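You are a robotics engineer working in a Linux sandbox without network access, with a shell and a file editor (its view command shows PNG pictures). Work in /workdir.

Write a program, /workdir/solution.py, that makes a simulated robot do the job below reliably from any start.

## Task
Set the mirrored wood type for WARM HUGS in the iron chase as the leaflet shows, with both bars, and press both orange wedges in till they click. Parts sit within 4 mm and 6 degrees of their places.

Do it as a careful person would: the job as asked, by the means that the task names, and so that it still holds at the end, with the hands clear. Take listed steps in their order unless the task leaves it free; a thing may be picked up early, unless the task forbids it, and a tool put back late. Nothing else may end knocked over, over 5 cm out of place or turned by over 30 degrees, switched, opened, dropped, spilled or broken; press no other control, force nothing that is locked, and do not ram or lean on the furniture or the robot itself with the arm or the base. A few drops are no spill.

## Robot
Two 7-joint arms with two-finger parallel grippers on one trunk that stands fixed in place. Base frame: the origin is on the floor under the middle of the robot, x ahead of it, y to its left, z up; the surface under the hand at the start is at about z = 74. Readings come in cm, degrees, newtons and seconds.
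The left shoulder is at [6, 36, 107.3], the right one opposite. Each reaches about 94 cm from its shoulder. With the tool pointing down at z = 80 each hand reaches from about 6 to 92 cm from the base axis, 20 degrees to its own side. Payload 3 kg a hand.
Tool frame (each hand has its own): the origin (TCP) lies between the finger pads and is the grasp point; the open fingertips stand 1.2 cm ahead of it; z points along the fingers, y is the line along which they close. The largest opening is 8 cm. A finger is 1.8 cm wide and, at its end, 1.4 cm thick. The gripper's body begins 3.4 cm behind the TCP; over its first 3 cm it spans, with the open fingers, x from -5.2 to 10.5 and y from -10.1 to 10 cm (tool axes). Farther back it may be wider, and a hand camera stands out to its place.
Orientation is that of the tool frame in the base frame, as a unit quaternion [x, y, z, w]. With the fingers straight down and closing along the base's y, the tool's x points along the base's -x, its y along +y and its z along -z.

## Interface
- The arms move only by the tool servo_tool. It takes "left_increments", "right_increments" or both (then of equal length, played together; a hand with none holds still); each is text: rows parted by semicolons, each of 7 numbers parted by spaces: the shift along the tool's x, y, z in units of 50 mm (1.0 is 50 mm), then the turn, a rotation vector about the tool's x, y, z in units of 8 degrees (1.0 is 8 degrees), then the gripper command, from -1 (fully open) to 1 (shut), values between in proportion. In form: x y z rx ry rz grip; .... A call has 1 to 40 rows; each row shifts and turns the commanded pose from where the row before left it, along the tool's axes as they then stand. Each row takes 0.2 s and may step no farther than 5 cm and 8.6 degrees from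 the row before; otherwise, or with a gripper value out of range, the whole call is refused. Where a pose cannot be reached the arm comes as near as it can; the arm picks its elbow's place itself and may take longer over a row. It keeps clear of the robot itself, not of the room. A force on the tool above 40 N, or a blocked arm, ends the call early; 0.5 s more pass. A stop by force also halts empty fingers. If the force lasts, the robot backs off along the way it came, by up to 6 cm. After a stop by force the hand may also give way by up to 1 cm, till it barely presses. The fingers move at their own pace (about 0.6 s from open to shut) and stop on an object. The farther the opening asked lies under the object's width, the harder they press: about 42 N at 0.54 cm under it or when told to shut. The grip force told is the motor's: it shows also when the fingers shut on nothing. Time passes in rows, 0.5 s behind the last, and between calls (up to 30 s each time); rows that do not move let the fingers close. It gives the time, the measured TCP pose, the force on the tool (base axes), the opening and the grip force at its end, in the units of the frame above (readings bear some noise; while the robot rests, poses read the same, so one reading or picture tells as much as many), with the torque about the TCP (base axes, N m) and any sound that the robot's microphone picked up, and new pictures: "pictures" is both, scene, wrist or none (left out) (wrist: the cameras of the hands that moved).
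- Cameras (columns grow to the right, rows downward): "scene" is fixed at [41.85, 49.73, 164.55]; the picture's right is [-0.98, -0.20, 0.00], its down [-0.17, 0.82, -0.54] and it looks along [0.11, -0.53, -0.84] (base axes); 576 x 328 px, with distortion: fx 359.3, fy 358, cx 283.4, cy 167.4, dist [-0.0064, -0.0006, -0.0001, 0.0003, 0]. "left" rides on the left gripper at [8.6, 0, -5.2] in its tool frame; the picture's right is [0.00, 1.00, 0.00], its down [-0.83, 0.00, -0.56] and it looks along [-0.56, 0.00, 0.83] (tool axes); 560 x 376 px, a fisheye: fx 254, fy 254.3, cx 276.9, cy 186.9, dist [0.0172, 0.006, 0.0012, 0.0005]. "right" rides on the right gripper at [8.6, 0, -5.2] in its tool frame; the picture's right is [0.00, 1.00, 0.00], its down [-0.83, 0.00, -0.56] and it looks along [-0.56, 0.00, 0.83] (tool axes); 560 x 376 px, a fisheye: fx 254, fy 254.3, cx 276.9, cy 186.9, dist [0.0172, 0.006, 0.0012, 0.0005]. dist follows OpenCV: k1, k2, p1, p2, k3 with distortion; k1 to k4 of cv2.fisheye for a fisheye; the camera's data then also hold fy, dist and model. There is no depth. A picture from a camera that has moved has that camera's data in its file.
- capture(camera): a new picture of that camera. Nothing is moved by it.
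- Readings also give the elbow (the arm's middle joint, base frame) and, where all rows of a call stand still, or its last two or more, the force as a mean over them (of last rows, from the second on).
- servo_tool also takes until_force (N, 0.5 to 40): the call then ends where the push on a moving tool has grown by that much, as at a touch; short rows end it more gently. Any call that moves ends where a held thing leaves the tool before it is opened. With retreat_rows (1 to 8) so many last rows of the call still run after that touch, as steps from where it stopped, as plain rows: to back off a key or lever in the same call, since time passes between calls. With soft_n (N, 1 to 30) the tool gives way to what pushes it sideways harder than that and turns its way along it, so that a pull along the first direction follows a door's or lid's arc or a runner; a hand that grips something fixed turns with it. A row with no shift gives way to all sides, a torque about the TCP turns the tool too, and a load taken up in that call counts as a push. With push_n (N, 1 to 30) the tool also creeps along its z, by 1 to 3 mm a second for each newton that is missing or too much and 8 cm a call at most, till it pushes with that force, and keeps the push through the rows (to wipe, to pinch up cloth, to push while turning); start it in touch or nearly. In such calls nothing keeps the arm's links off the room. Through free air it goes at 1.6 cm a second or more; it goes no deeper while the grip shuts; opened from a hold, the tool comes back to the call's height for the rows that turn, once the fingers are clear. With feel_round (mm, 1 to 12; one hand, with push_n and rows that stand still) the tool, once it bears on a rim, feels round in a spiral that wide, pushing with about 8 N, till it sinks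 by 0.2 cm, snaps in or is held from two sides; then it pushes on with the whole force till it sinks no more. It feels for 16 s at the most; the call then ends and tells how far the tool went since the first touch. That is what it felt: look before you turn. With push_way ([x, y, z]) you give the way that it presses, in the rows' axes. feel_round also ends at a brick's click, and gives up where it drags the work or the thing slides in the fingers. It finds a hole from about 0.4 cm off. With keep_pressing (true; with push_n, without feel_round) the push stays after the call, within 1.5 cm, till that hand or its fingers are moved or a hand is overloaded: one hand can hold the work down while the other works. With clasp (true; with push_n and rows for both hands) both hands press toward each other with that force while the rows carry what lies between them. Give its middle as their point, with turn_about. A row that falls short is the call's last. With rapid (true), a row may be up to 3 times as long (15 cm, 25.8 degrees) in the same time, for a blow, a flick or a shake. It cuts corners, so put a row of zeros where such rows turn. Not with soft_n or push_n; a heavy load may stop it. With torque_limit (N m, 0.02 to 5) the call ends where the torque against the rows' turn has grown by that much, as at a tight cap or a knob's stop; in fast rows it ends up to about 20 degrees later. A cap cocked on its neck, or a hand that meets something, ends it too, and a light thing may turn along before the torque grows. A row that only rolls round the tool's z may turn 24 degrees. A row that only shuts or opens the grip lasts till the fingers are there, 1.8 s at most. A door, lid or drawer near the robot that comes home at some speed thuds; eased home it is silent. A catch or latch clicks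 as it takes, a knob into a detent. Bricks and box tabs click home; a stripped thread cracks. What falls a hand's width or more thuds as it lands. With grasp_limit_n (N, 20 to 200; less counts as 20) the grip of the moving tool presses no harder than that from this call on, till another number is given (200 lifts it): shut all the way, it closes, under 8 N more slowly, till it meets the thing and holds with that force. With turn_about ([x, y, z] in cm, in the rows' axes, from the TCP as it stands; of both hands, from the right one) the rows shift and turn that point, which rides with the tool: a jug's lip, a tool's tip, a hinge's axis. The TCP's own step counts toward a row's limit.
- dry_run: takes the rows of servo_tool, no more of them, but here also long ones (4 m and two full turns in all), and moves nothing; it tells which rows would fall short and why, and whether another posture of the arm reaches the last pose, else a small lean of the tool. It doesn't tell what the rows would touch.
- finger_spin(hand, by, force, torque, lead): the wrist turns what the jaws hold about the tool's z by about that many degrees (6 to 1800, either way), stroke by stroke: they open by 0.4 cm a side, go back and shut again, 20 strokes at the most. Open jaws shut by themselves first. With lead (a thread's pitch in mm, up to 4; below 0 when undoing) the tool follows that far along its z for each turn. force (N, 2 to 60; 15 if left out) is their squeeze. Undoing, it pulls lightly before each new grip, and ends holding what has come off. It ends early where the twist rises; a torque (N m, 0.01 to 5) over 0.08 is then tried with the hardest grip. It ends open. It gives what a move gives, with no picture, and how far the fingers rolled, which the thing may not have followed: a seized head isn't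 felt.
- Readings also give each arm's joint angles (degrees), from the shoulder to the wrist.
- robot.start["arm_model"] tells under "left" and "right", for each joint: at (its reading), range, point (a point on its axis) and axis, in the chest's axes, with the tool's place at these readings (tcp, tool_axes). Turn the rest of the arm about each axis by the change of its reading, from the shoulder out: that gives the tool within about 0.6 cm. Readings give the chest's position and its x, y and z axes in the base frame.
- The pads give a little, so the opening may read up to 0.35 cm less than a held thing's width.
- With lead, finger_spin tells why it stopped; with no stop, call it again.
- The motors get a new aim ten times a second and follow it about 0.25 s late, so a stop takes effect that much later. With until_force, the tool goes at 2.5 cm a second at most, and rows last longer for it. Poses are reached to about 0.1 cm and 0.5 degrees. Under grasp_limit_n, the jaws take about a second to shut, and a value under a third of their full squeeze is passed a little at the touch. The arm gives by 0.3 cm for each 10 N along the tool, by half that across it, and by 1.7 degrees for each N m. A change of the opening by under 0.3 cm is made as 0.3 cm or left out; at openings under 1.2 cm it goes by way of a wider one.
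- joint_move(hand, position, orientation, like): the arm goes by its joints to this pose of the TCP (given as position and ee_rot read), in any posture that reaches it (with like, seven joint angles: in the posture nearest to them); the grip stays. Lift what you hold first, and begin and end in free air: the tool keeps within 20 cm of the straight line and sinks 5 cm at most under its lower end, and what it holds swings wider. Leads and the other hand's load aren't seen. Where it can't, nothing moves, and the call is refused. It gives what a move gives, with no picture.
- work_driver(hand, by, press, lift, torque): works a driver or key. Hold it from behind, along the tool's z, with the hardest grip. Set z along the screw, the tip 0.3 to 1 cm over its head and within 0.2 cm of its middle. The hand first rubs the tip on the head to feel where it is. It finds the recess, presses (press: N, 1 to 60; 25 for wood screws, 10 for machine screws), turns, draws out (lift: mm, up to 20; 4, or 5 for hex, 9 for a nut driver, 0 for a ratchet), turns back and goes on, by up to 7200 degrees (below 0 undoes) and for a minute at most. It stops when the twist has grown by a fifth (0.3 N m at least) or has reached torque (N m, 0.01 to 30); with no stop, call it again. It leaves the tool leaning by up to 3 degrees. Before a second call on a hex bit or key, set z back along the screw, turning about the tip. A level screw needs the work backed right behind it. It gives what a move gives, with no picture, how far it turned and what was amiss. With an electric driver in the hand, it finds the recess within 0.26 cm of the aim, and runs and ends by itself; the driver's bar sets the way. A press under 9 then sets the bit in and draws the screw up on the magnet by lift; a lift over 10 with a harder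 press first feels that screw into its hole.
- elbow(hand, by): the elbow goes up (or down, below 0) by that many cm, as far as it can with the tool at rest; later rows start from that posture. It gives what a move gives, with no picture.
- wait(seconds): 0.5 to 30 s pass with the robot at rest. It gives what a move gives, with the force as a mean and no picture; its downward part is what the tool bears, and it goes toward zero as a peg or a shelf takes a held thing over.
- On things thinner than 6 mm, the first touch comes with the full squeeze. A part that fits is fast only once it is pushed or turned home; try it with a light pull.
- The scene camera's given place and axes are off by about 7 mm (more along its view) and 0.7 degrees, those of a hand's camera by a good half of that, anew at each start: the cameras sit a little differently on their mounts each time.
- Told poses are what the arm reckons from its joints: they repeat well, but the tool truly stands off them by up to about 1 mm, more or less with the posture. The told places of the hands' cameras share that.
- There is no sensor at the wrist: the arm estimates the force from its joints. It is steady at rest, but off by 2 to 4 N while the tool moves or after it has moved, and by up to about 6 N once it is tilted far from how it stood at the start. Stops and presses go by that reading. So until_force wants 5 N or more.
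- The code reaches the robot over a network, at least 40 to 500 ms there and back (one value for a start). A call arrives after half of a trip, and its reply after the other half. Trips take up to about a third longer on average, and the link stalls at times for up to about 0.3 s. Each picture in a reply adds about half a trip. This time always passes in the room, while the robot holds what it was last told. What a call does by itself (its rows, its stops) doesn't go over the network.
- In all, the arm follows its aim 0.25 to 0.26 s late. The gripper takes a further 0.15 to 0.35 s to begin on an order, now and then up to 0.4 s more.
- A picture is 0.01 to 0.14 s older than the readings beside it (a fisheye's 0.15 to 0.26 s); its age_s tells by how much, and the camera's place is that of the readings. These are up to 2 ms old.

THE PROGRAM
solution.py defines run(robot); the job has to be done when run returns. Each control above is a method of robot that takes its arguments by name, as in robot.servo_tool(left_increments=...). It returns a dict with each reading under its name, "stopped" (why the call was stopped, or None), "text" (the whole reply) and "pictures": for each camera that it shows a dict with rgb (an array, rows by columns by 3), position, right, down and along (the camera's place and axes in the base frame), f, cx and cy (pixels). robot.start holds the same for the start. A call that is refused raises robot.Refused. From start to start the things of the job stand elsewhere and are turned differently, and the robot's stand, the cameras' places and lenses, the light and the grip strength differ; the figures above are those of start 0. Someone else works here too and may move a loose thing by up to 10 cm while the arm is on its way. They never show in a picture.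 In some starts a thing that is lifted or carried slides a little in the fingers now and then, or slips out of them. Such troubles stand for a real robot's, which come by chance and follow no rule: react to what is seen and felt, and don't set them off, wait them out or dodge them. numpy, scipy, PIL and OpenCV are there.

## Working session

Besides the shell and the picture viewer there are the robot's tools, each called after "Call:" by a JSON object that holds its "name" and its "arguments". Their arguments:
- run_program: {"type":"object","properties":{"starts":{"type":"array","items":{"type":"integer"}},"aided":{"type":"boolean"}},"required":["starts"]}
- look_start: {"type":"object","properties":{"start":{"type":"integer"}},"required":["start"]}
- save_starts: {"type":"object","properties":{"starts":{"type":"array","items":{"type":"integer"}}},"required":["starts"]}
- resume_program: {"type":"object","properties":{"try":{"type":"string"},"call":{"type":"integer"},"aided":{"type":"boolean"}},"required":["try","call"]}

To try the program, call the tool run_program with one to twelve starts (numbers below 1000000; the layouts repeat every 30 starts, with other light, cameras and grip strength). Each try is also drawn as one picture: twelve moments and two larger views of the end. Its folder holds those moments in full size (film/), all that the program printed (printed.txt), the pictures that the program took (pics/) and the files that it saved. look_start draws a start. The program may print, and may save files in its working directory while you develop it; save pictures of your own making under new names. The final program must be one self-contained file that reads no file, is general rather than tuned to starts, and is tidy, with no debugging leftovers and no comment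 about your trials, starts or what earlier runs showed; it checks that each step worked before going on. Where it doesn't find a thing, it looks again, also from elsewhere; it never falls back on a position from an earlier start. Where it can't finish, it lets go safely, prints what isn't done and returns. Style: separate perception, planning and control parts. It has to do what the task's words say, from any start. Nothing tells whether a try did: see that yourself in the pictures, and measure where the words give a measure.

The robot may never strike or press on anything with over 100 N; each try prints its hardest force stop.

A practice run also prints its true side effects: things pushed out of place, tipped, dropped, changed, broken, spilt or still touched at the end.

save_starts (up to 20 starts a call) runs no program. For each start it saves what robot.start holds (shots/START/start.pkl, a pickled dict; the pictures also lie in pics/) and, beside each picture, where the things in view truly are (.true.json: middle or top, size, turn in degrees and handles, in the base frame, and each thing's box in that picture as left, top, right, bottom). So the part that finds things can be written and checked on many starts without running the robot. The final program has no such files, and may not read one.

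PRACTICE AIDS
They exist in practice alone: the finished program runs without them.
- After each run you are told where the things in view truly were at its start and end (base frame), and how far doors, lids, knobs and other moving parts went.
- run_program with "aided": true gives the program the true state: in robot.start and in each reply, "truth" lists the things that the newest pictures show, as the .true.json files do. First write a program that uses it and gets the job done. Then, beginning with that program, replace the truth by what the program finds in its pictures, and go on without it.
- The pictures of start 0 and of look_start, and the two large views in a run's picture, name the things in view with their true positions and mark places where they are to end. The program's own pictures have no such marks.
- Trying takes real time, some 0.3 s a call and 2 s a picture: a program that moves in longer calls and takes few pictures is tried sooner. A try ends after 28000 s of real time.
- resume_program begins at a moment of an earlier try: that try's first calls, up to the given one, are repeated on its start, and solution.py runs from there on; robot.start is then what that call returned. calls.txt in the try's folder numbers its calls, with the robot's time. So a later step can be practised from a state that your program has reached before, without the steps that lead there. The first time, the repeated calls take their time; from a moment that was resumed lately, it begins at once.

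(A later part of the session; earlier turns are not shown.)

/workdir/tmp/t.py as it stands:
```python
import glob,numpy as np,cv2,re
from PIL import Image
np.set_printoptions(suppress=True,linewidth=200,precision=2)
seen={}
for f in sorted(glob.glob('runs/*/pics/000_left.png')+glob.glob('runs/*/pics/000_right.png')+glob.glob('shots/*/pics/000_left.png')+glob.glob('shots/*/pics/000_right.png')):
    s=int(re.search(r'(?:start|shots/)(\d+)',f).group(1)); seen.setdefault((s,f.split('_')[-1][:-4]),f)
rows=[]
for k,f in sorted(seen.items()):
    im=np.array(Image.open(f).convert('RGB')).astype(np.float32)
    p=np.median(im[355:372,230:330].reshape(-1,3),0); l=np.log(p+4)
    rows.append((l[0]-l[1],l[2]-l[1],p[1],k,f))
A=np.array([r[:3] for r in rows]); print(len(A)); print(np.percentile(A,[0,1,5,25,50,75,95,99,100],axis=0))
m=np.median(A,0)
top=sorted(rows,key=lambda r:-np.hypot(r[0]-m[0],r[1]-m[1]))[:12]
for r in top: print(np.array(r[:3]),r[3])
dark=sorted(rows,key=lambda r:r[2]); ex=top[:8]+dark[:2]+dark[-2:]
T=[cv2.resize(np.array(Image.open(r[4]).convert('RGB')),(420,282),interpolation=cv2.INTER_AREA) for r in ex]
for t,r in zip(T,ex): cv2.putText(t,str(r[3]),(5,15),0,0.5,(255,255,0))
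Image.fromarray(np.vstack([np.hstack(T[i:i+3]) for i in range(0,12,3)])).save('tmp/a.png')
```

View /workdir/tmp/a.png

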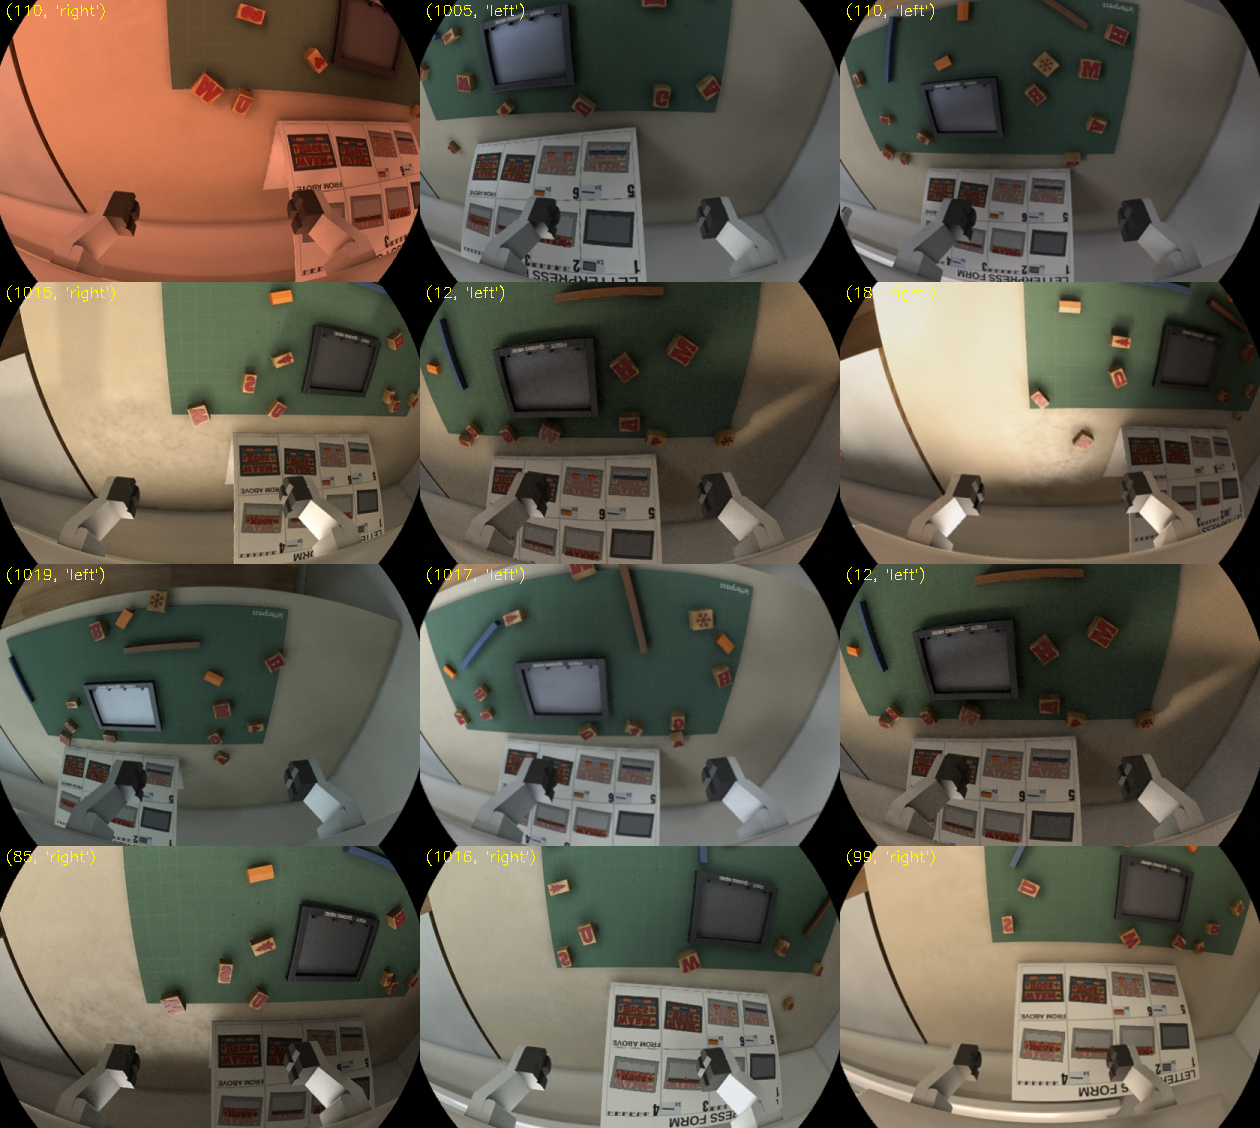

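```bash
cd /workdir && cat src/32_parts.py
```

```text
# --- Finding the parts -------------------------------------------------------

GLYPH_SCALE, GLYPH_HALF = 8, 2.5
GLYPH_YAWS = np.arange(0, 360, 6)
GLYPH_DISC = np.linalg.norm(grid_on(Pose(), GLYPH_HALF, GLYPH_SCALE), axis=-1) < GLYPH_HALF
SLOPES = [turn(turn(Z, way) @ X, 20) for way in range(0, 360, 45)]
TUMBLES = Rotation.from_quat(np.random.default_rng(0).normal(size=(1200, 4))).as_matrix()
FAR, CLOSE = 4.5, 11.0
LEAST_SCORE = {"block": 0.62, "wedge": 0.55, "bar": 0.45}


def stamp(shape, yaw, half, scale, blur):
    """A block's inked face as a chart on that face would show it."""
    count, fine = 2 * int(half * scale) + 1, 4
    image = np.zeros((count * fine,) * 2, np.uint8)
    loops = [(loop @ turn(Z, -yaw)[:2, :2])[:, ::-1] * scale * fine + (count * fine - 1) / 2
             for loop in shape.loops]
    cv2.fillPoly(image, [np.rint(loop * 16).astype(np.int32) for loop in loops], 1, shift=4)
    image = cv2.resize(image.astype(np.float32), (count, count), interpolation=cv2.INTER_AREA)
    return cv2.GaussianBlur(image, (0, 0), blur * scale)


def standardised(rows):
    return unit(rows - rows.mean(-1, keepdims=True)).astype(np.float32)


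STAMPS = standardised(np.array([stamp(shape, yaw, GLYPH_HALF, GLYPH_SCALE, 0.12)[GLYPH_DISC]
                                for shape in BLOCKS.values() for yaw in GLYPH_YAWS]))


def by_score(guess):
    return -guess[0]


class Sighting:
    """A part in a picture: for each shape it might have, scores and poses, the best first."""

    def __init__(self, guesses, detail=0.0, doubt=0.15):
        guesses = {shape: sorted(found, key=by_score) for shape, found in guesses.items()}
        self.shape = max(guesses, key=lambda shape: guesses[shape][0][0])
        self.score, self.pose = guesses[self.shape][0]
        self.guesses = {shape: found for shape, found in guesses.items() if found[0][0] > self.score - doubt}
        self.detail, self.name = detail, None

    def fallen(self):
        return self.shape.kind == "block" and self.pose.R[2, 2] < 0.5

    def worth(self):
        return min(self.detail, CLOSE) * self.score ** 2

    def solids(self):
        return self.shape.solids_at(self.pose)

    def overlaps(self, other):
        near = np.linalg.norm(self.pose.p - other.pose.p) < 1.8
        return near or gap(self.solids(), other.solids()) < -0.7


def summits(chart, image, blur, least):
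    """The places on a chart where the smoothed image peaks."""
    soft = cv2.GaussianBlur(image, (0, 0), blur * chart.scale)
    return chart.points[(soft == cv2.dilate(soft, disc(3 * chart.scale))) & (soft > least)]


def in_full_view(view, point, radius):
    ring = point + radius * np.array([turn(Z, way) @ X for way in range(0, 360, 30)])
    return view.shows(np.vstack([point, ring])).all()


def grade(match):
    """Spreads out correlations, as the letters' bold faces differ only in their slits."""
    return 1 - 0.9 * np.sqrt(np.clip(1 - match, 0, 1))


def match_glyphs(view, plane, known):
    """For each block, the turns at which its glyph matches the ink near the plane's origin."""
    chart = Chart(view, plane, GLYPH_HALF + 1, GLYPH_SCALE, known)
    windows = sliding_window_view(chart(view.ink), GLYPH_DISC.shape)
    matches = standardised(windows[:, :, GLYPH_DISC].reshape(-1, STAMPS.shape[1])) @ STAMPS.T
    places = grid_on(Pose(), 1, GLYPH_SCALE).reshape(-1, 3) - (BODY / 2 + RELIEF) * Z
    scores, spots = (a.reshape(len(BLOCKS), -1) for a in (grade(matches.max(0)), matches.argmax(0)))
    guesses = {}
    for shape, score, spot in zip(BLOCKS.values(), scores, spots):
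        peaks = (score >= np.roll(score, 1)) & (score > np.roll(score, -1)) & (score > score.max() - 0.1)
        guesses[shape] = [(float(score[i]), plane @ Pose(places[spot[i]], turn(Z, GLYPH_YAWS[i])))
                          for i in np.union1d(np.flatnonzero(peaks), [score.argmax()])]
    return Sighting(guesses)


class Blob:
    """The paint round a point, seen along the ray, to compare a part's silhouette with."""

    def __init__(self, view, point, colour, bench=None):
        ray = unit(point - view.pose.p)
        side = unit(np.cross(ray, X))
        self.plane = Pose(point, np.column_stack([side, np.cross(ray, side), ray]))
        self.chart = Chart(view, self.plane, 3.5, 10, bench.lookalikes(colour, view) if bench else ())
        self.eye = self.plane.inverse() @ view.pose.p
        painted = self.chart(view.surface(colour))
        labels = cv2.connectedComponents((painted > 0.3).astype(np.uint8))[1]
        self.body = painted * np.isin(labels, labels[np.linalg.norm(self.chart.points - point, axis=-1) < 1.2])
        self.ink = self.chart(view.paint("ink")) * (colour == "wood")
        self.open = self.chart.open & ((painted > 0.5) | view.shows(self.chart.points, bench.hiding() if bench else ()))
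        self.middle = np.average(self.chart.points, (0, 1), self.body + 1e-9)

    def drawn(self, points):
        rays = self.plane.inverse() @ points - self.eye
        flat = (self.eye - rays * self.eye[2] / rays[:, 2:])[:, 1::-1]
        return np.rint((flat * self.chart.scale + len(self.body) // 2) * 16).astype(np.int32)

    def cover(self, shape, pose):
        body, ink = np.zeros_like(self.body), np.zeros_like(self.body)
        cv2.fillConvexPoly(body, cv2.convexHull(self.drawn(pose @ shape.vertices)), 1, shift=4)
        body *= self.open
        shared = (body * self.body).sum()
        if shape.loops and pose.R[:, 2] @ self.plane.R[:, 2] < -0.1:
            face = np.insert(shape.loops[0], 2, BODY / 2 + RELIEF, axis=1)
            cv2.fillPoly(ink, [self.drawn(pose @ face)], 1, shift=4)
        stained = 0.7 * (np.abs(ink - self.ink) * body).sum()
        return float((shared - stained) / (body.sum() + self.body.sum() - shared + 1))


def match_silhouettes(view, bench, point, shapes):
    """Tries each way that these shapes can lie against the blob of their paint."""
    blob = Blob(view, point, shapes[0].colour, bench)
    ground, guesses = bench.ground(blob.middle), {}
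    for shape in shapes:
        guesses[shape] = []
        for stance in shape.stances[1:] if shape.loops else shape.stances:
            place = view.toward(blob.middle, shape.resting(point, stance, ground).p[2])
            poses = [Pose(place, turn(Z, yaw) @ stance) for yaw in range(0, 360, 12)]
            scores = np.array([blob.cover(shape, pose) for pose in poses])
            best = scores.argmax()
            guesses[shape] += [(scores[i], poses[i]) for i in (best, best - len(poses) // 2)]
    return Sighting(guesses)


def sight_block(view, bench, point, missing):
    """A block by its glyph, level or leaning, or else a missing one that has fallen over."""
    face = view.toward(point, bench.ground(point) + BODY + RELIEF)
    faces = bench.form_faces()
    found = match_glyphs(view, Pose(face), faces)
    if 0.4 < found.score < 0.82 and bench.uneven(face, 3.5):
        leaning = max((match_glyphs(view, Pose(face + 0.2 * Z, R), faces) for R in SLOPES), key=lambda s: s.score)
        found = leaning if leaning.score > found.score + 0.03 else found
    if found.score > 0.64:
        return [found]
    return [match_silhouettes(view, bench, point, missing)] if missing else []


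def sight_bar(view, bench, shape, chart):
    """The longest stripe of the bar's paint with other colours on both sides of it."""
    painted, seen = chart(view.paint(shape.colour)), chart.open.astype(np.float32)
    if painted.sum() < 8 * chart.scale ** 2:
        return []
    score, pose = -1, None
    for yaw in range(0, 180, 6):
        core, near, far = (rectangle_filter(vec(*half), yaw, chart.scale, 10.5)
                           for half in ((7.5, 0.6), (8.2, 1.5), (9.5, 2.6)))
        inside, around = (cv2.filter2D(painted, -1, k / k.sum()) for k in (core, far - near))
        shown = cv2.filter2D(seen, -1, core / core.sum())
        scores = (inside - 1.5 * around) / np.maximum(shown, 0.7) ** 0.5
        if scores.max() > score:
            score, pose = float(scores.max()), Pose(chart.points.reshape(-1, 3)[scores.argmax()], turn(Z, yaw))
    poses = [shape.resting(pose.p, pose.R @ stance, bench.ground(pose.p)) for stance in shape.stances]
    return [Sighting({shape: [(score, Pose(view.toward(pose.p, p.p[2]), p.R)) for p in poses]})]


def likeness(view, shape, pose, support, bench=None):
    """How well a fitted part explains the picture, from 0 to about 1."""
    if shape.loops and pose.R[:, 2] @ unit(view.pose.p - pose.p) > 0.3 and pose.R[2, 2] > 0.5:
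        chart = Chart(view, pose @ Pose((0, 0, BODY / 2 + RELIEF)), 2.2, 20)
        face = (np.abs(grid_on(Pose(), 2.2, 20)[..., :2]) < shape.size[:2] / 2 + 0.05).all(-1) & chart.open
        match = correlation(*(a.ravel() for a in (chart(view.ink), stamp(shape, 0, 2.2, 20, 0.075), face)))
        return 0.3 * support + 0.7 * float(grade(match)) + 0.1
    if shape.kind == "bar":
        return support
    return 0.7 * support + 0.3 * Blob(view, pose.p, shape.colour, bench).cover(shape, pose)


def measure(view, bench, shape, guess):
    """Fits a part as it lies level and, where the ground is uneven, as it leans."""
    hiding = bench.hiding()
    level = shape.resting(guess.p, shape.levelled(guess.R), bench.ground(guess.p))
    level = Pose(view.toward(guess.p, level.p[2]), level.R)
    pose, support = fit_resting(view, shape, level, (0.6, 0.6, 0.02), (0.1, 0.1, 8), hiding)
    best = (likeness(view, shape, pose, support, bench), pose)
    if bench.uneven(np.vstack([pose.p, pose @ shape.vertices]), 0.8):
        pose, _ = fit_resting(view, shape, guess, (0.6, 0.6, 0.4), (12, 12, 8), hiding)
        sink = bench.headroom(shape, pose)
        pose = Pose(view.toward(pose.p, pose.p[2] - sink), pose.R) if abs(sink) < 0.6 else pose
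        pose, support = fit_part([view], shape, Prior(pose, (0.3, 0.3, 0.08), (4, 4, 4)), hiding, (4, 3, 2))
        score, points = likeness(view, shape, pose, support, bench), pose @ shape.vertices
        if score > best[0] + 0.03 and points[:, 2].min() > min(map(bench.ground, points)) - 0.25:
            best = (score, pose)
    return best


def tumbled_guesses(views, bench, shape, point):
    """Of all the ways a part can be turned, those whose silhouettes fit the views best."""
    for _ in range(2):
        blobs = [Blob(view, point, shape.colour, bench) for view in views]
        rays = [unit(blob.middle - view.pose.p) for blob, view in zip(blobs, views)]
        across = [np.eye(3) - np.outer(ray, ray) for ray in rays]
        misses = sum(matrix @ (blob.middle - point) for matrix, blob in zip(across, blobs))
        point = point + np.linalg.solve(sum(across) + 0.02 * np.eye(3), misses)
    poses = [Pose(point - sunk * Z, R) for sunk in (0, 0.5) for R in TUMBLES]
    return sorted(poses, key=lambda pose: -sum(blob.cover(shape, pose) for blob in blobs))[:12]


def triangulate(views, bench, shape, guess):
    """Fits a part to views from different sides, which also tell how high it lies and how it leans."""
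    hiding = bench.hiding()
    ground = [bench.table, bench.board, *bench.chase_solids(), *(box.grown((-0.3, -0.3, 0)) for box in bench.form_solids())]

    def refined(pose, shift, tilt):
        pose, support = fit_part(views, shape, Prior(pose, shift, tilt), hiding, (4, 3, 2))
        clearance = gap(shape.solids_at(pose), ground)
        unlikely = 0.5 * (clearance < -0.4) + 0.15 * (clearance > 0.6)
        return np.mean([likeness(view, shape, pose, support, bench) for view in views]) - unlikely, pose

    score, pose = refined(guess, (0.3, 0.3, 0.02), (0.1, 0.1, 8))
    best = (score + 0.03, pose)
    starts = [Pose(views[0].toward(guess.p, guess.p[2] + rise), guess.R @ turn(X, roll))
              for rise in (0, -0.8, 0.8, 1.6, 2.4) for roll in ((0, 45, 90, 135) if shape.kind == "bar" else [0])]
    if shape.kind != "bar" and score < 0.8:
        starts += tumbled_guesses(views, bench, shape, guess.p)
    for pose in starts:
        pose, _ = fit_part(views, shape, Prior(pose, (0.8, 0.8, 0.8), (15, 15, 15)), hiding, (14, 9, 5, 3))
        if shape.kind == "bar":
            pose = pose.shifted(lengthwise(views, shape, pose, hiding))
        best = min(best, refined(pose, (0.3, 0.3, 0.3), (8, 8, 8)), key=by_score)
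    return best


def head_up(view, shape, pose):
    """Of the two ways round that a nearly symmetric block can stand, the likelier one."""
    if not shape.bare_spot or pose.R[2, 2] < 0.5:
        return pose
    spot = Pose((*shape.bare_spot, BODY / 2 + RELIEF))
    return min((pose @ Pose(R=twin) for twin in shape.twins),
               key=lambda way: read(view.redness, view.project(grid_on(way @ spot, 0.04, 50))).mean())


def examine(view, bench, sighting):
    """The sighting with its likeliest guesses fitted to the picture."""
    ranked = sorted(((score, shape, pose) for shape, found in sighting.guesses.items() for score, pose in found),
                    key=by_score)
    guesses = {}
    for _, shape, pose in ranked[:10]:
        score, pose = measure(view, bench, shape, pose)
        guesses.setdefault(shape, []).append((score, head_up(view, shape, pose)))
    return Sighting(guesses, sighting.detail, 0.15 if sighting.fallen() else 0.05)


def sight_parts(view, bench, shapes, missing):
    """What the picture shows of the loose parts, measured where they are close."""
    def table_chart(masks):
        chart = Chart(view, bench.table.pose.at_height(bench.height + 2), bench.table.size[:2] / 2, 3, masks)
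        chart.open &= (view.detail(chart.points) > FAR) & ~bench.leaflet_floor().covers(chart.points)
        return chart

    charts = {colour: table_chart(bench.lookalikes(colour, view)) for colour in {shape.colour for shape in shapes}}
    found = [s for shape in shapes if shape.kind == "bar" for s in sight_bar(view, bench, shape, charts[shape.colour])]
    if chart := charts.get("orange"):
        found += [match_silhouettes(view, bench, point, [WEDGE])
                  for point in summits(chart, chart(view.paint("orange")), 0.8, 0.25) if in_full_view(view, point, 2)]
    if chart := charts.get("wood"):
        inked = table_chart(bench.form_faces())(view.paint("ink"))
        wooden = inked + chart(0.4 * view.paint("brown") + 0.3 * view.paint("wood"))
        found += [s for point in summits(chart, wooden, 1, 0.15) if in_full_view(view, point, 2.3)
                  for s in sight_block(view, bench, point, missing)]
    kept = []
    for sighting in sorted(found, key=lambda s: 0.3 * s.fallen() - s.score):
        if sighting.score > 0.45 and not any(sighting.overlaps(other) for other in kept):
            sighting.detail = float(view.detail(sighting.pose.p))
            sighting = examine(view, bench, sighting) if sighting.detail > CLOSE else sighting
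            if sighting.score > LEAST_SCORE[sighting.shape.kind] - 0.25 * (sighting.shape is WEDGE):
                kept.append(sighting)
    return kept


def measure_held(view, shape, held):
    """The held part's pose in the tool's axes, where it may have slid or pivoted, and its likeness."""
    sink = 0.02 if shape.kind == "bar" else 0.3
    prior = Prior(view.tool @ held, (0.4, 0.04, sink), (0.5, 8, 0.5), view.tool.R)
    slides = [(0, 0, 0), (0, 0.5, 0), (0.7, 0, 0), (-0.7, 0, 0), (0, 0, 15), (0, 0, -15)]
    best = (0, held)
    for x, z, pivot in slides:
        start = view.tool @ Pose((x, 0, z), turn(Y, pivot)) @ held
        pose, support = fit_part([view], shape, prior, [], (14, 9, 5, 3, 2, 2), start)
        local = view.tool.inverse() @ pose
        score = likeness(view, shape, pose, support) - misturn(local.R, held.R) / 300
        best = min(best, (score, local), key=by_score)
        if best[0] > 0.9:
            break
    return best
```

Call:
{"name": "save_starts", "arguments": {"starts": [1020,1021,1022,1023,1024,1025,1026,1027,1028,1029,1030,1031,1032,1033,1034,1035,1036,1037,1038,1039]}}

```text
shots/1020: start.pkl, pics/000_scene.true.json, pics/000_right.true.json, pics/000_left.true.json
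shots/1021: start.pkl, pics/000_scene.true.json, pics/000_right.true.json, pics/000_left.true.json
shots/1022: start.pkl, pics/000_scene.true.json, pics/000_right.true.json, pics/000_left.true.json
shots/1023: start.pkl, pics/000_scene.true.json, pics/000_right.true.json, pics/000_left.true.json
shots/1024: start.pkl, pics/000_scene.true.json, pics/000_right.true.json, pics/000_left.true.json
shots/1025: start.pkl, pics/000_scene.true.json, pics/000_right.true.json, pics/000_left.true.json
shots/1026: start.pkl, pics/000_scene.true.json, pics/000_right.true.json, pics/000_left.true.json
shots/1027: start.pkl, pics/000_scene.true.json, pics/000_right.true.json, pics/000_left.true.json
shots/1028: start.pkl, pics/000_scene.true.json, pics/000_right.true.json, pics/000_left.true.json
shots/1029: start.pkl, pics/000_scene.true.json, pics/000_right.true.json, pics/000_left.true.json
shots/1030: start.pkl, pics/000_scene.true.json, pics/000_right.true.json, pics/000_left.true.json
shots/1031: start.pkl, pics/000_scene.true.json, pics/000_right.true.json, pics/000_left.true.json
shots/1032: start.pkl, pics/000_scene.true.json, pics/000_right.true.json, pics/000_left.true.json
shots/1033: start.pkl, pics/000_scene.true.json, pics/000_right.true.json, pics/000_left.true.json
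shots/1034: start.pkl, pics/000_scene.true.json, pics/000_right.true.json, pics/000_left.true.json
shots/1035: start.pkl, pics/000_scene.true.json, pics/000_right.true.json, pics/000_left.true.json
shots/1036: start.pkl, pics/000_scene.true.json, pics/000_right.true.json, pics/000_left.true.json
shots/1037: start.pkl, pics/000_scene.true.json, pics/000_right.true.json, pics/000_left.true.json
shots/1038: start.pkl, pics/000_scene.true.json, pics/000_right.true.json, pics/000_left.true.json
shots/1039: start.pkl, pics/000_scene.true.json, pics/000_right.true.json, pics/000_left.true.json
```

Call:
{"name": "save_starts", "arguments": {"starts": [1040,1041,1042,1043,1044,1045,1046,1047,1048,1049,1050,1051,1052,1053,1054,1055,1056,1057,1058,1059]}}

```text
shots/1040: start.pkl, pics/000_scene.true.json, pics/000_right.true.json, pics/000_left.true.json
shots/1041: start.pkl, pics/000_scene.true.json, pics/000_right.true.json, pics/000_left.true.json
shots/1042: start.pkl, pics/000_scene.true.json, pics/000_right.true.json, pics/000_left.true.json
shots/1043: start.pkl, pics/000_scene.true.json, pics/000_right.true.json, pics/000_left.true.json
shots/1044: start.pkl, pics/000_scene.true.json, pics/000_right.true.json, pics/000_left.true.json
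shots/1045: start.pkl, pics/000_scene.true.json, pics/000_right.true.json, pics/000_left.true.json
shots/1046: start.pkl, pics/000_scene.true.json, pics/000_right.true.json, pics/000_left.true.json
shots/1047: start.pkl, pics/000_scene.true.json, pics/000_right.true.json, pics/000_left.true.json
shots/1048: start.pkl, pics/000_scene.true.json, pics/000_right.true.json, pics/000_left.true.json
shots/1049: start.pkl, pics/000_scene.true.json, pics/000_right.true.json, pics/000_left.true.json
shots/1050: start.pkl, pics/000_scene.true.json, pics/000_right.true.json, pics/000_left.true.json
shots/1051: start.pkl, pics/000_scene.true.json, pics/000_right.true.json, pics/000_left.true.json
shots/1052: start.pkl, pics/000_scene.true.json, pics/000_right.true.json, pics/000_left.true.json
shots/1053: start.pkl, pics/000_scene.true.json, pics/000_right.true.json, pics/000_left.true.json
shots/1054: start.pkl, pics/000_scene.true.json, pics/000_right.true.json, pics/000_left.true.json
shots/1055: start.pkl, pics/000_scene.true.json, pics/000_right.true.json, pics/000_left.true.json
shots/1056: start.pkl, pics/000_scene.true.json, pics/000_right.true.json, pics/000_left.true.json
shots/1057: start.pkl, pics/000_scene.true.json, pics/000_right.true.json, pics/000_left.true.json
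shots/1058: start.pkl, pics/000_scene.true.json, pics/000_right.true.json, pics/000_left.true.json
shots/1059: start.pkl, pics/000_scene.true.json, pics/000_right.true.json, pics/000_left.true.json
```

Call:
{"name": "save_starts", "arguments": {"starts": [1060,1061,1062,1063,1064,1065,1066,1067,1068,1069,1070,1071,1072,1073,1074,1075,1076,1077,1078,1079]}}

```text
shots/1060: start.pkl, pics/000_scene.true.json, pics/000_right.true.json, pics/000_left.true.json
shots/1061: start.pkl, pics/000_scene.true.json, pics/000_right.true.json, pics/000_left.true.json
shots/1062: start.pkl, pics/000_scene.true.json, pics/000_right.true.json, pics/000_left.true.json
shots/1063: start.pkl, pics/000_scene.true.json, pics/000_right.true.json, pics/000_left.true.json
shots/1064: start.pkl, pics/000_scene.true.json, pics/000_right.true.json, pics/000_left.true.json
shots/1065: start.pkl, pics/000_scene.true.json, pics/000_right.true.json, pics/000_left.true.json
shots/1066: start.pkl, pics/000_scene.true.json, pics/000_right.true.json, pics/000_left.true.json
shots/1067: start.pkl, pics/000_scene.true.json, pics/000_right.true.json, pics/000_left.true.json
shots/1068: start.pkl, pics/000_scene.true.json, pics/000_right.true.json, pics/000_left.true.json
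shots/1069: start.pkl, pics/000_scene.true.json, pics/000_right.true.json, pics/000_left.true.json
shots/1070: start.pkl, pics/000_scene.true.json, pics/000_right.true.json, pics/000_left.true.json
shots/1071: start.pkl, pics/000_scene.true.json, pics/000_right.true.json, pics/000_left.true.json
shots/1072: start.pkl, pics/000_scene.true.json, pics/000_right.true.json, pics/000_left.true.json
shots/1073: start.pkl, pics/000_scene.true.json, pics/000_right.true.json, pics/000_left.true.json
shots/1074: start.pkl, pics/000_scene.true.json, pics/000_right.true.json, pics/000_left.true.json
shots/1075: start.pkl, pics/000_scene.true.json, pics/000_right.true.json, pics/000_left.true.json
shots/1076: start.pkl, pics/000_scene.true.json, pics/000_right.true.json, pics/000_left.true.json
shots/1077: start.pkl, pics/000_scene.true.json, pics/000_right.true.json, pics/000_left.true.json
shots/1078: start.pkl, pics/000_scene.true.json, pics/000_right.true.json, pics/000_left.true.json
shots/1079: start.pkl, pics/000_scene.true.json, pics/000_right.true.json, pics/000_left.true.json
```

Call:
{"name": "save_starts", "arguments": {"starts": [1080,1081,1082,1083,1084,1085,1086,1087,1088,1089,1090,1091,1092,1093,1094,1095,1096,1097,1098,1099]}}

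```text
shots/1080: start.pkl, pics/000_scene.true.json, pics/000_right.true.json, pics/000_left.true.json
shots/1081: start.pkl, pics/000_scene.true.json, pics/000_right.true.json, pics/000_left.true.json
shots/1082: start.pkl, pics/000_scene.true.json, pics/000_right.true.json, pics/000_left.true.json
shots/1083: start.pkl, pics/000_scene.true.json, pics/000_right.true.json, pics/000_left.true.json
shots/1084: start.pkl, pics/000_scene.true.json, pics/000_right.true.json, pics/000_left.true.json
shots/1085: start.pkl, pics/000_scene.true.json, pics/000_right.true.json, pics/000_left.true.json
shots/1086: start.pkl, pics/000_scene.true.json, pics/000_right.true.json, pics/000_left.true.json
shots/1087: start.pkl, pics/000_scene.true.json, pics/000_right.true.json, pics/000_left.true.json
shots/1088: start.pkl, pics/000_scene.true.json, pics/000_right.true.json, pics/000_left.true.json
shots/1089: start.pkl, pics/000_scene.true.json, pics/000_right.true.json, pics/000_left.true.json
shots/1090: start.pkl, pics/000_scene.true.json, pics/000_right.true.json, pics/000_left.true.json
shots/1091: start.pkl, pics/000_scene.true.json, pics/000_right.true.json, pics/000_left.true.json
shots/1092: start.pkl, pics/000_scene.true.json, pics/000_right.true.json, pics/000_left.true.json
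shots/1093: start.pkl, pics/000_scene.true.json, pics/000_right.true.json, pics/000_left.true.json
shots/1094: start.pkl, pics/000_scene.true.json, pics/000_right.true.json, pics/000_left.true.json
shots/1095: start.pkl, pics/000_scene.true.json, pics/000_right.true.json, pics/000_left.true.json
shots/1096: start.pkl, pics/000_scene.true.json, pics/000_right.true.json, pics/000_left.true.json
shots/1097: start.pkl, pics/000_scene.true.json, pics/000_right.true.json, pics/000_left.true.json
shots/1098: start.pkl, pics/000_scene.true.json, pics/000_right.true.json, pics/000_left.true.json
shots/1099: start.pkl, pics/000_scene.true.json, pics/000_right.true.json, pics/000_left.true.json
```

Call:
{"name": "save_starts", "arguments": {"starts": [1100,1101,1102,1103,1104,1105,1106,1107,1108,1109,1110,1111,1112,1113,1114,1115,1116,1117,1118,1119]}}

```text
shots/1100: start.pkl, pics/000_scene.true.json, pics/000_right.true.json, pics/000_left.true.json
shots/1101: start.pkl, pics/000_scene.true.json, pics/000_right.true.json, pics/000_left.true.json
shots/1102: start.pkl, pics/000_scene.true.json, pics/000_right.true.json, pics/000_left.true.json
shots/1103: start.pkl, pics/000_scene.true.json, pics/000_right.true.json, pics/000_left.true.json
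shots/1104: start.pkl, pics/000_scene.true.json, pics/000_right.true.json, pics/000_left.true.json
shots/1105: start.pkl, pics/000_scene.true.json, pics/000_right.true.json, pics/000_left.true.json
shots/1106: start.pkl, pics/000_scene.true.json, pics/000_right.true.json, pics/000_left.true.json
shots/1107: start.pkl, pics/000_scene.true.json, pics/000_right.true.json, pics/000_left.true.json
shots/1108: start.pkl, pics/000_scene.true.json, pics/000_right.true.json, pics/000_left.true.json
shots/1109: start.pkl, pics/000_scene.true.json, pics/000_right.true.json, pics/000_left.true.json
shots/1110: start.pkl, pics/000_scene.true.json, pics/000_right.true.json, pics/000_left.true.json
shots/1111: start.pkl, pics/000_scene.true.json, pics/000_right.true.json, pics/000_left.true.json
shots/1112: start.pkl, pics/000_scene.true.json, pics/000_right.true.json, pics/000_left.true.json
shots/1113: start.pkl, pics/000_scene.true.json, pics/000_right.true.json, pics/000_left.true.json
shots/1114: start.pkl, pics/000_scene.true.json, pics/000_right.true.json, pics/000_left.true.json
shots/1115: start.pkl, pics/000_scene.true.json, pics/000_right.true.json, pics/000_left.true.json
shots/1116: start.pkl, pics/000_scene.true.json, pics/000_right.true.json, pics/000_left.true.json
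shots/1117: start.pkl, pics/000_scene.true.json, pics/000_right.true.json, pics/000_left.true.json
shots/1118: start.pkl, pics/000_scene.true.json, pics/000_right.true.json, pics/000_left.true.json
shots/1119: start.pkl, pics/000_scene.true.json, pics/000_right.true.json, pics/000_left.true.json
```

```bash
cd /workdir && cp tmp/t.py dev/casts.py && python dev/casts.py
```

```text
372
[[ -0.06  -0.33  58.  ]
 [ -0.03  -0.23  62.71]
 [ -0.01  -0.19  77.55]
 [  0.03  -0.16  92.  ]
 [  0.06  -0.12 105.  ]
 [  0.08  -0.09 116.  ]
 [  0.12  -0.05 149.  ]
 [  0.16  -0.01 183.35]
 [  0.54   0.05 242.  ]]
[ 0.54 -0.33 89.  ] (110, 'right')
[ -0.05   0.05 124.  ] (1005, 'left')
[ -0.03   0.03 114.  ] (1038, 'left')
[ 0.13 -0.26 87.  ] (1036, 'right')
[ -0.01   0.02 124.  ] (110, 'left')
[ 0.14 -0.24 98.  ] (1015, 'right')
[ 0.15 -0.23 93.  ] (1033, 'right')
[ 0.15 -0.23 84.  ] (1073, 'right')
[ 0.19 -0.08 58.  ] (12, 'left')
[  0.17  -0.2  108.  ] (1043, 'left')
[ 0.15 -0.23 85.  ] (18, 'right')
[ 0.12 -0.24 66.  ] (1097, 'right')
```

View /workdir/tmp/a.png

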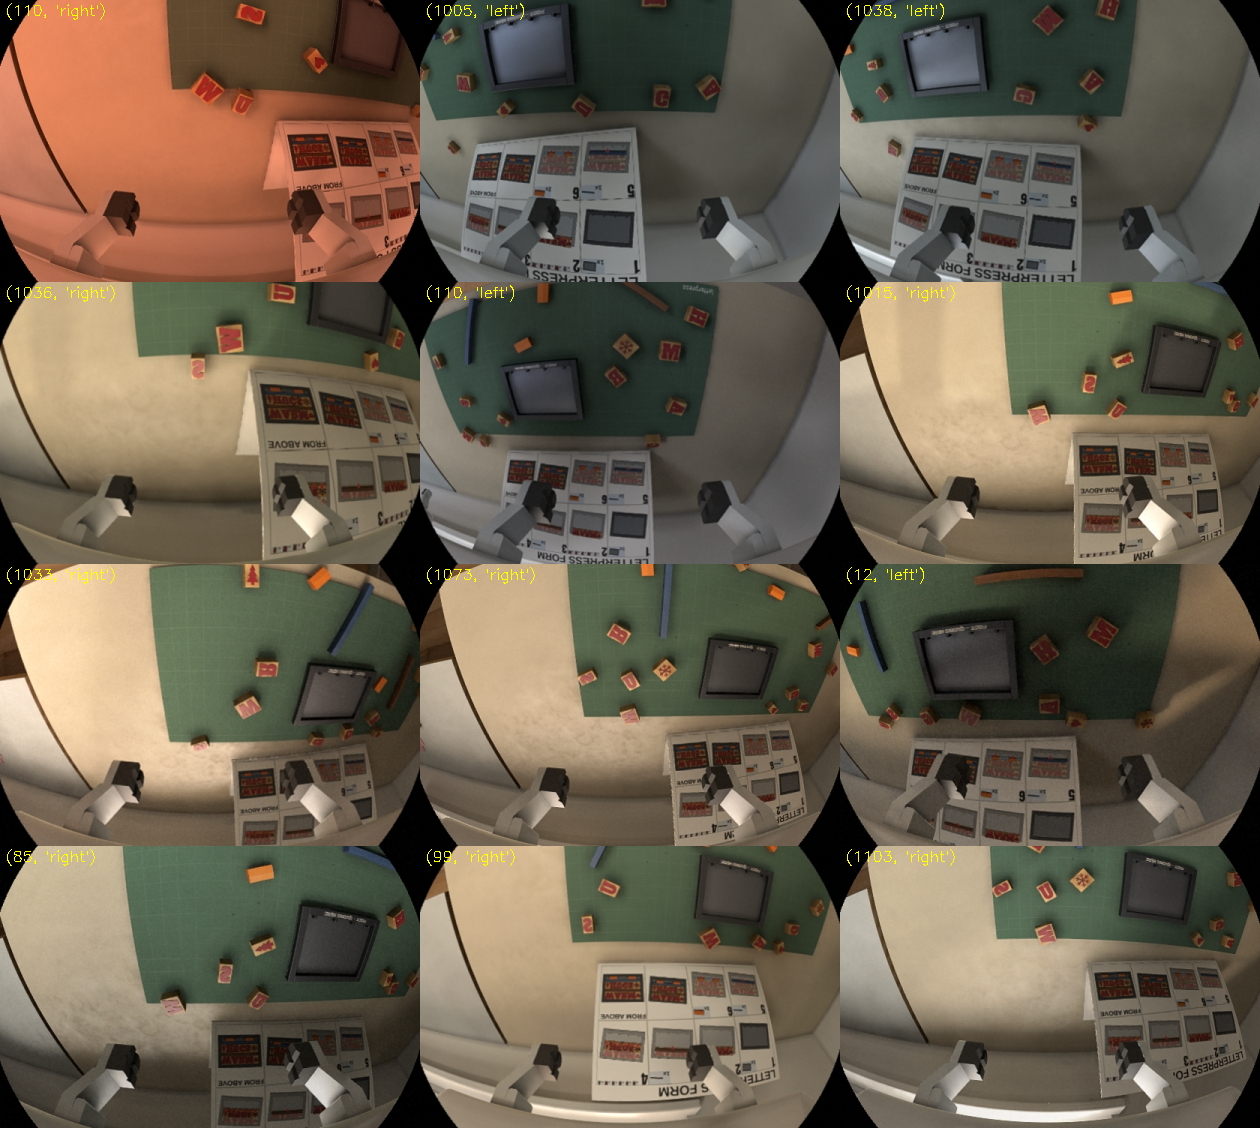

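```bash
cd /workdir && cat > tmp/t.py <<'EOF'
import glob,numpy as np,cv2,re
from PIL import Image
np.set_printoptions(suppress=True,linewidth=200,precision=3)
rng=np.random.default_rng(0)
F=[f for f in glob.glob('runs/02[2-7]*/pics/*.png') if 'scene' not in f]; F=list(rng.choice(F,1500,replace=False))+glob.glob('shots/*/pics/000_left.png')+glob.glob('shots/*/pics/000_right.png')+sorted(glob.glob('runs/027_start110/pics/*right.png'))
out=[]
for f in F:
    raw=np.array(Image.open(f).convert('RGB')).astype(np.float32)
    soft=np.log(cv2.GaussianBlur(raw,(0,0),1.0)+4); chroma=soft[...,[0,2]]-soft[...,[1]]
    green=(chroma[...,0]<-0.12)&(chroma[...,1]<-0.05)&(raw[...,1]>25)
    old=np.median(chroma[green],0)+0.22 if green.sum()>8000 else np.full(2,np.nan)
    palm=np.median(chroma[-20:-4,230:330],(0,1))
    cast=palm-(0.03,-0.1); n=0
    for _ in range(3):
        c=chroma-cast; green=(c[...,0]<-0.12)&(c[...,1]<-0.05)&(raw[...,1]>25); n=green.sum()
        if n>8000: cast=np.median(chroma[green],0)+0.22
    out.append((*old,*palm,*cast,n))
A=np.array(out); ok=~np.isnan(A[:,0])
q=[0,0.5,5,50,95,99.5,100]
print('old nan',(~ok).sum(),'new few',(A[:,6]<=8000).sum())
print('palm-old\n',np.percentile(A[ok,2:4]-A[ok,:2],q,axis=0).T)
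print('new-old\n',np.percentile(A[ok,4:6]-A[ok,:2],q,axis=0).T)
print('old\n',np.percentile(A[ok,:2],q,axis=0).T)
for f,a in zip(F,A):
    if np.isnan(a[0]) or np.abs(a[4:6]-a[:2]).max()>0.05: print(f[-36:],a)
EOF
python tmp/t.py | head -60
```

```text
old nan 17 new few 297
palm-old
 [[-0.245 -0.228 -0.209  0.047  0.102  0.305  0.399]
 [-0.332 -0.258 -0.229 -0.137 -0.069 -0.035  0.03 ]]
new-old
 [[-0.275 -0.258 -0.239 -0.     0.001  0.003  0.351]
 [-0.232 -0.154 -0.124 -0.     0.     0.001  0.098]]
old
 [[-0.127 -0.107 -0.05   0.006  0.066  0.08   0.094]
 [-0.104 -0.095 -0.079 -0.007  0.066  0.09   0.113]]
runs/024_start105/pics/399_left.png [ 0.048 -0.014 -0.062 -0.188 -0.092 -0.088 25.   ]
runs/023_start91/pics/365_right.png [ 0.028  0.001 -0.181 -0.219 -0.211 -0.119  0.   ]
runs/023_start94/pics/093_left.png [-0.029  0.041 -0.215 -0.171 -0.245 -0.071  0.   ]
runs/024_start106/pics/577_left.png [-0.016  0.019 -0.238 -0.184 -0.268 -0.084  0.   ]
runs/024_start102/pics/033_left.png [ 0.062 -0.005 -0.128 -0.21  -0.158 -0.11   0.   ]
runs/027_start116/pics/397_right.png [-0.004  0.    -0.216 -0.233 -0.246 -0.133  0.   ]
runs/023_start84/pics/376_right.png [ 0.013 -0.035 -0.135 -0.307 -0.165 -0.207  0.   ]
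runs/023_start89/pics/413_right.png [ 0.01  -0.025 -0.192 -0.265 -0.222 -0.165  0.   ]
runs/023_start91/pics/343_left.png [-0.011 -0.    -0.151 -0.16  -0.181 -0.06   0.   ]
runs/023_start88/pics/451_left.png [-0.029  0.041 -0.263 -0.178 -0.293 -0.078  0.   ]
runs/024_start101/pics/091_left.png [-0.04   0.02  -0.252 -0.152 -0.282 -0.052  0.   ]
runs/024_start97/pics/312_right.png [ 0.009 -0.026 -0.195 -0.252 -0.225 -0.152  0.   ]
runs/027_start113/pics/054_right.png [ 0.013 -0.041 -0.138 -0.249 -0.168 -0.149  0.   ]
runs/024_start96/pics/097_left.png [-0.004  0.012 -0.217 -0.164 -0.247 -0.064  0.   ]
runs/024_start96/pics/268_left.png [-0.005  0.032 -0.219 -0.163 -0.249 -0.063  0.   ]
runs/024_start104/pics/164_left.png [-0.018 -0.009 -0.198 -0.189 -0.228 -0.089  0.   ]
runs/024_start102/pics/548_right.png [-0.004  0.034 -0.218 -0.19  -0.248 -0.09   0.   ]
runs/024_start99/pics/857_left.png [   0.036   -0.072   -0.063   -0.235   -0.093   -0.135 4364.   ]
runs/025_start102/pics/145_left.png [ 0.06  -0.013 -0.156 -0.212 -0.186 -0.112  0.   ]
runs/023_start85/pics/119_left.png [-0.008 -0.013 -0.208 -0.217 -0.238 -0.117  0.   ]
runs/027_start129/pics/095_left.png [ 0.011 -0.006 -0.206 -0.18  -0.236 -0.08   0.   ]
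runs/023_start95/pics/202_right.png [-0.108  0.058 -0.318 -0.173 -0.348 -0.073  0.   ]
runs/025_start102/pics/176_right.png [ 0.008  0.037 -0.188 -0.191 -0.218 -0.091  0.   ]
runs/023_start89/pics/381_left.png [ 0.054 -0.039 -0.16  -0.223 -0.19  -0.123  0.   ]
runs/023_start88/pics/125_left.png [-0.028  0.034 -0.238 -0.135 -0.268 -0.035  0.   ]
runs/023_start91/pics/283_right.png [ 0.029  0.    -0.166 -0.233 -0.196 -0.133  0.   ]
runs/027_start129/pics/156_left.png [ 0.009  0.025 -0.18  -0.184 -0.21  -0.084  0.   ]
runs/023_start84/pics/252_left.png [ 0.006 -0.093 -0.224 -0.234 -0.254 -0.134  0.   ]
runs/023_start92/pics/228_left.png [-0.01  -0.009 -0.152 -0.233 -0.182 -0.133  0.   ]
runs/024_start99/pics/820_left.png [  0.035  -0.073  -0.084  -0.237  -0.114  -0.137 480.   ]
runs/023_start92/pics/492_left.png [-0.011 -0.022 -0.229 -0.312 -0.259 -0.212  0.   ]
runs/023_start93/pics/354_left.png [-0.047  0.035 -0.25  -0.172 -0.28  -0.072  0.   ]
runs/023_start92/pics/114_left.png [-0.024 -0.015 -0.17  -0.233 -0.2   -0.133  0.   ]
runs/027_start110/pics/033_left.png [-0.036  0.094 -0.175 -0.125 -0.205 -0.025  0.   ]
runs/023_start89/pics/318_right.png [ 0.011 -0.031 -0.186 -0.276 -0.216 -0.176  0.   ]
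runs/024_start102/pics/384_right.png [-0.002  0.036 -0.204 -0.187 -0.234 -0.087  0.   ]
runs/027_start108/pics/473_left.png [ 0.071 -0.068 -0.083 -0.296 -0.113 -0.196  0.   ]
runs/025_start102/pics/190_left.png [ 0.061 -0.001 -0.147 -0.208 -0.177 -0.108  0.   ]
runs/024_start106/pics/179_left.png [-0.01   0.015 -0.174 -0.165 -0.204 -0.065  0.   ]
runs/027_start114/pics/462_right.png [-0.011 -0.007 -0.209 -0.228 -0.239 -0.128  0.   ]
runs/027_start110/pics/053_right.png [      nan       nan     0.578    -0.306     0.513    -0.226 83329.   ]
runs/023_start95/pics/433_left.png [-0.032  0.016 -0.238 -0.17  -0.268 -0.07   0.   ]
runs/027_start111/pics/531_right.png [-0.005  0.027 -0.17  -0.165 -0.2   -0.065  0.   ]
runs/027_start111/pics/338_right.png [-0.006  0.036 -0.168 -0.209 -0.198 -0.109  0.   ]
runs/027_start132/pics/129_left.png [ 0.006 -0.04  -0.173 -0.241 -0.203 -0.141  0.   ]
runs/027_start109/pics/473_left.png [ 0.001 -0.018 -0.209 -0.254 -0.239 -0.154  0.   ]
runs/023_start89/pics/116_left.png [ 0.06  -0.058 -0.143 -0.24  -0.173 -0.14   0.   ]
runs/027_start114/pics/216_right.png [-0.008 -0.005 -0.207 -0.235 -0.237 -0.135  0.   ]
runs/026_start102/pics/272_left.png [ 0.06  -0.011 -0.159 -0.168 -0.189 -0.068  0.   ]
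runs/024_start98/pics/080_left.png [ 0.054 -0.049 -0.106 -0.243 -0.136 -0.143  0.   ]Traceback (most recent call last):
  File "/workdir/tmp/t.py", line 25, in <module>
    if np.isnan(a[0]) or np.abs(a[4:6]-a[:2]).max()>0.05: print(f[-36:],a)
                                                          ~~~~~^^^^^^^^^^^
BrokenPipeError: [Errno 32] Broken pipe
```

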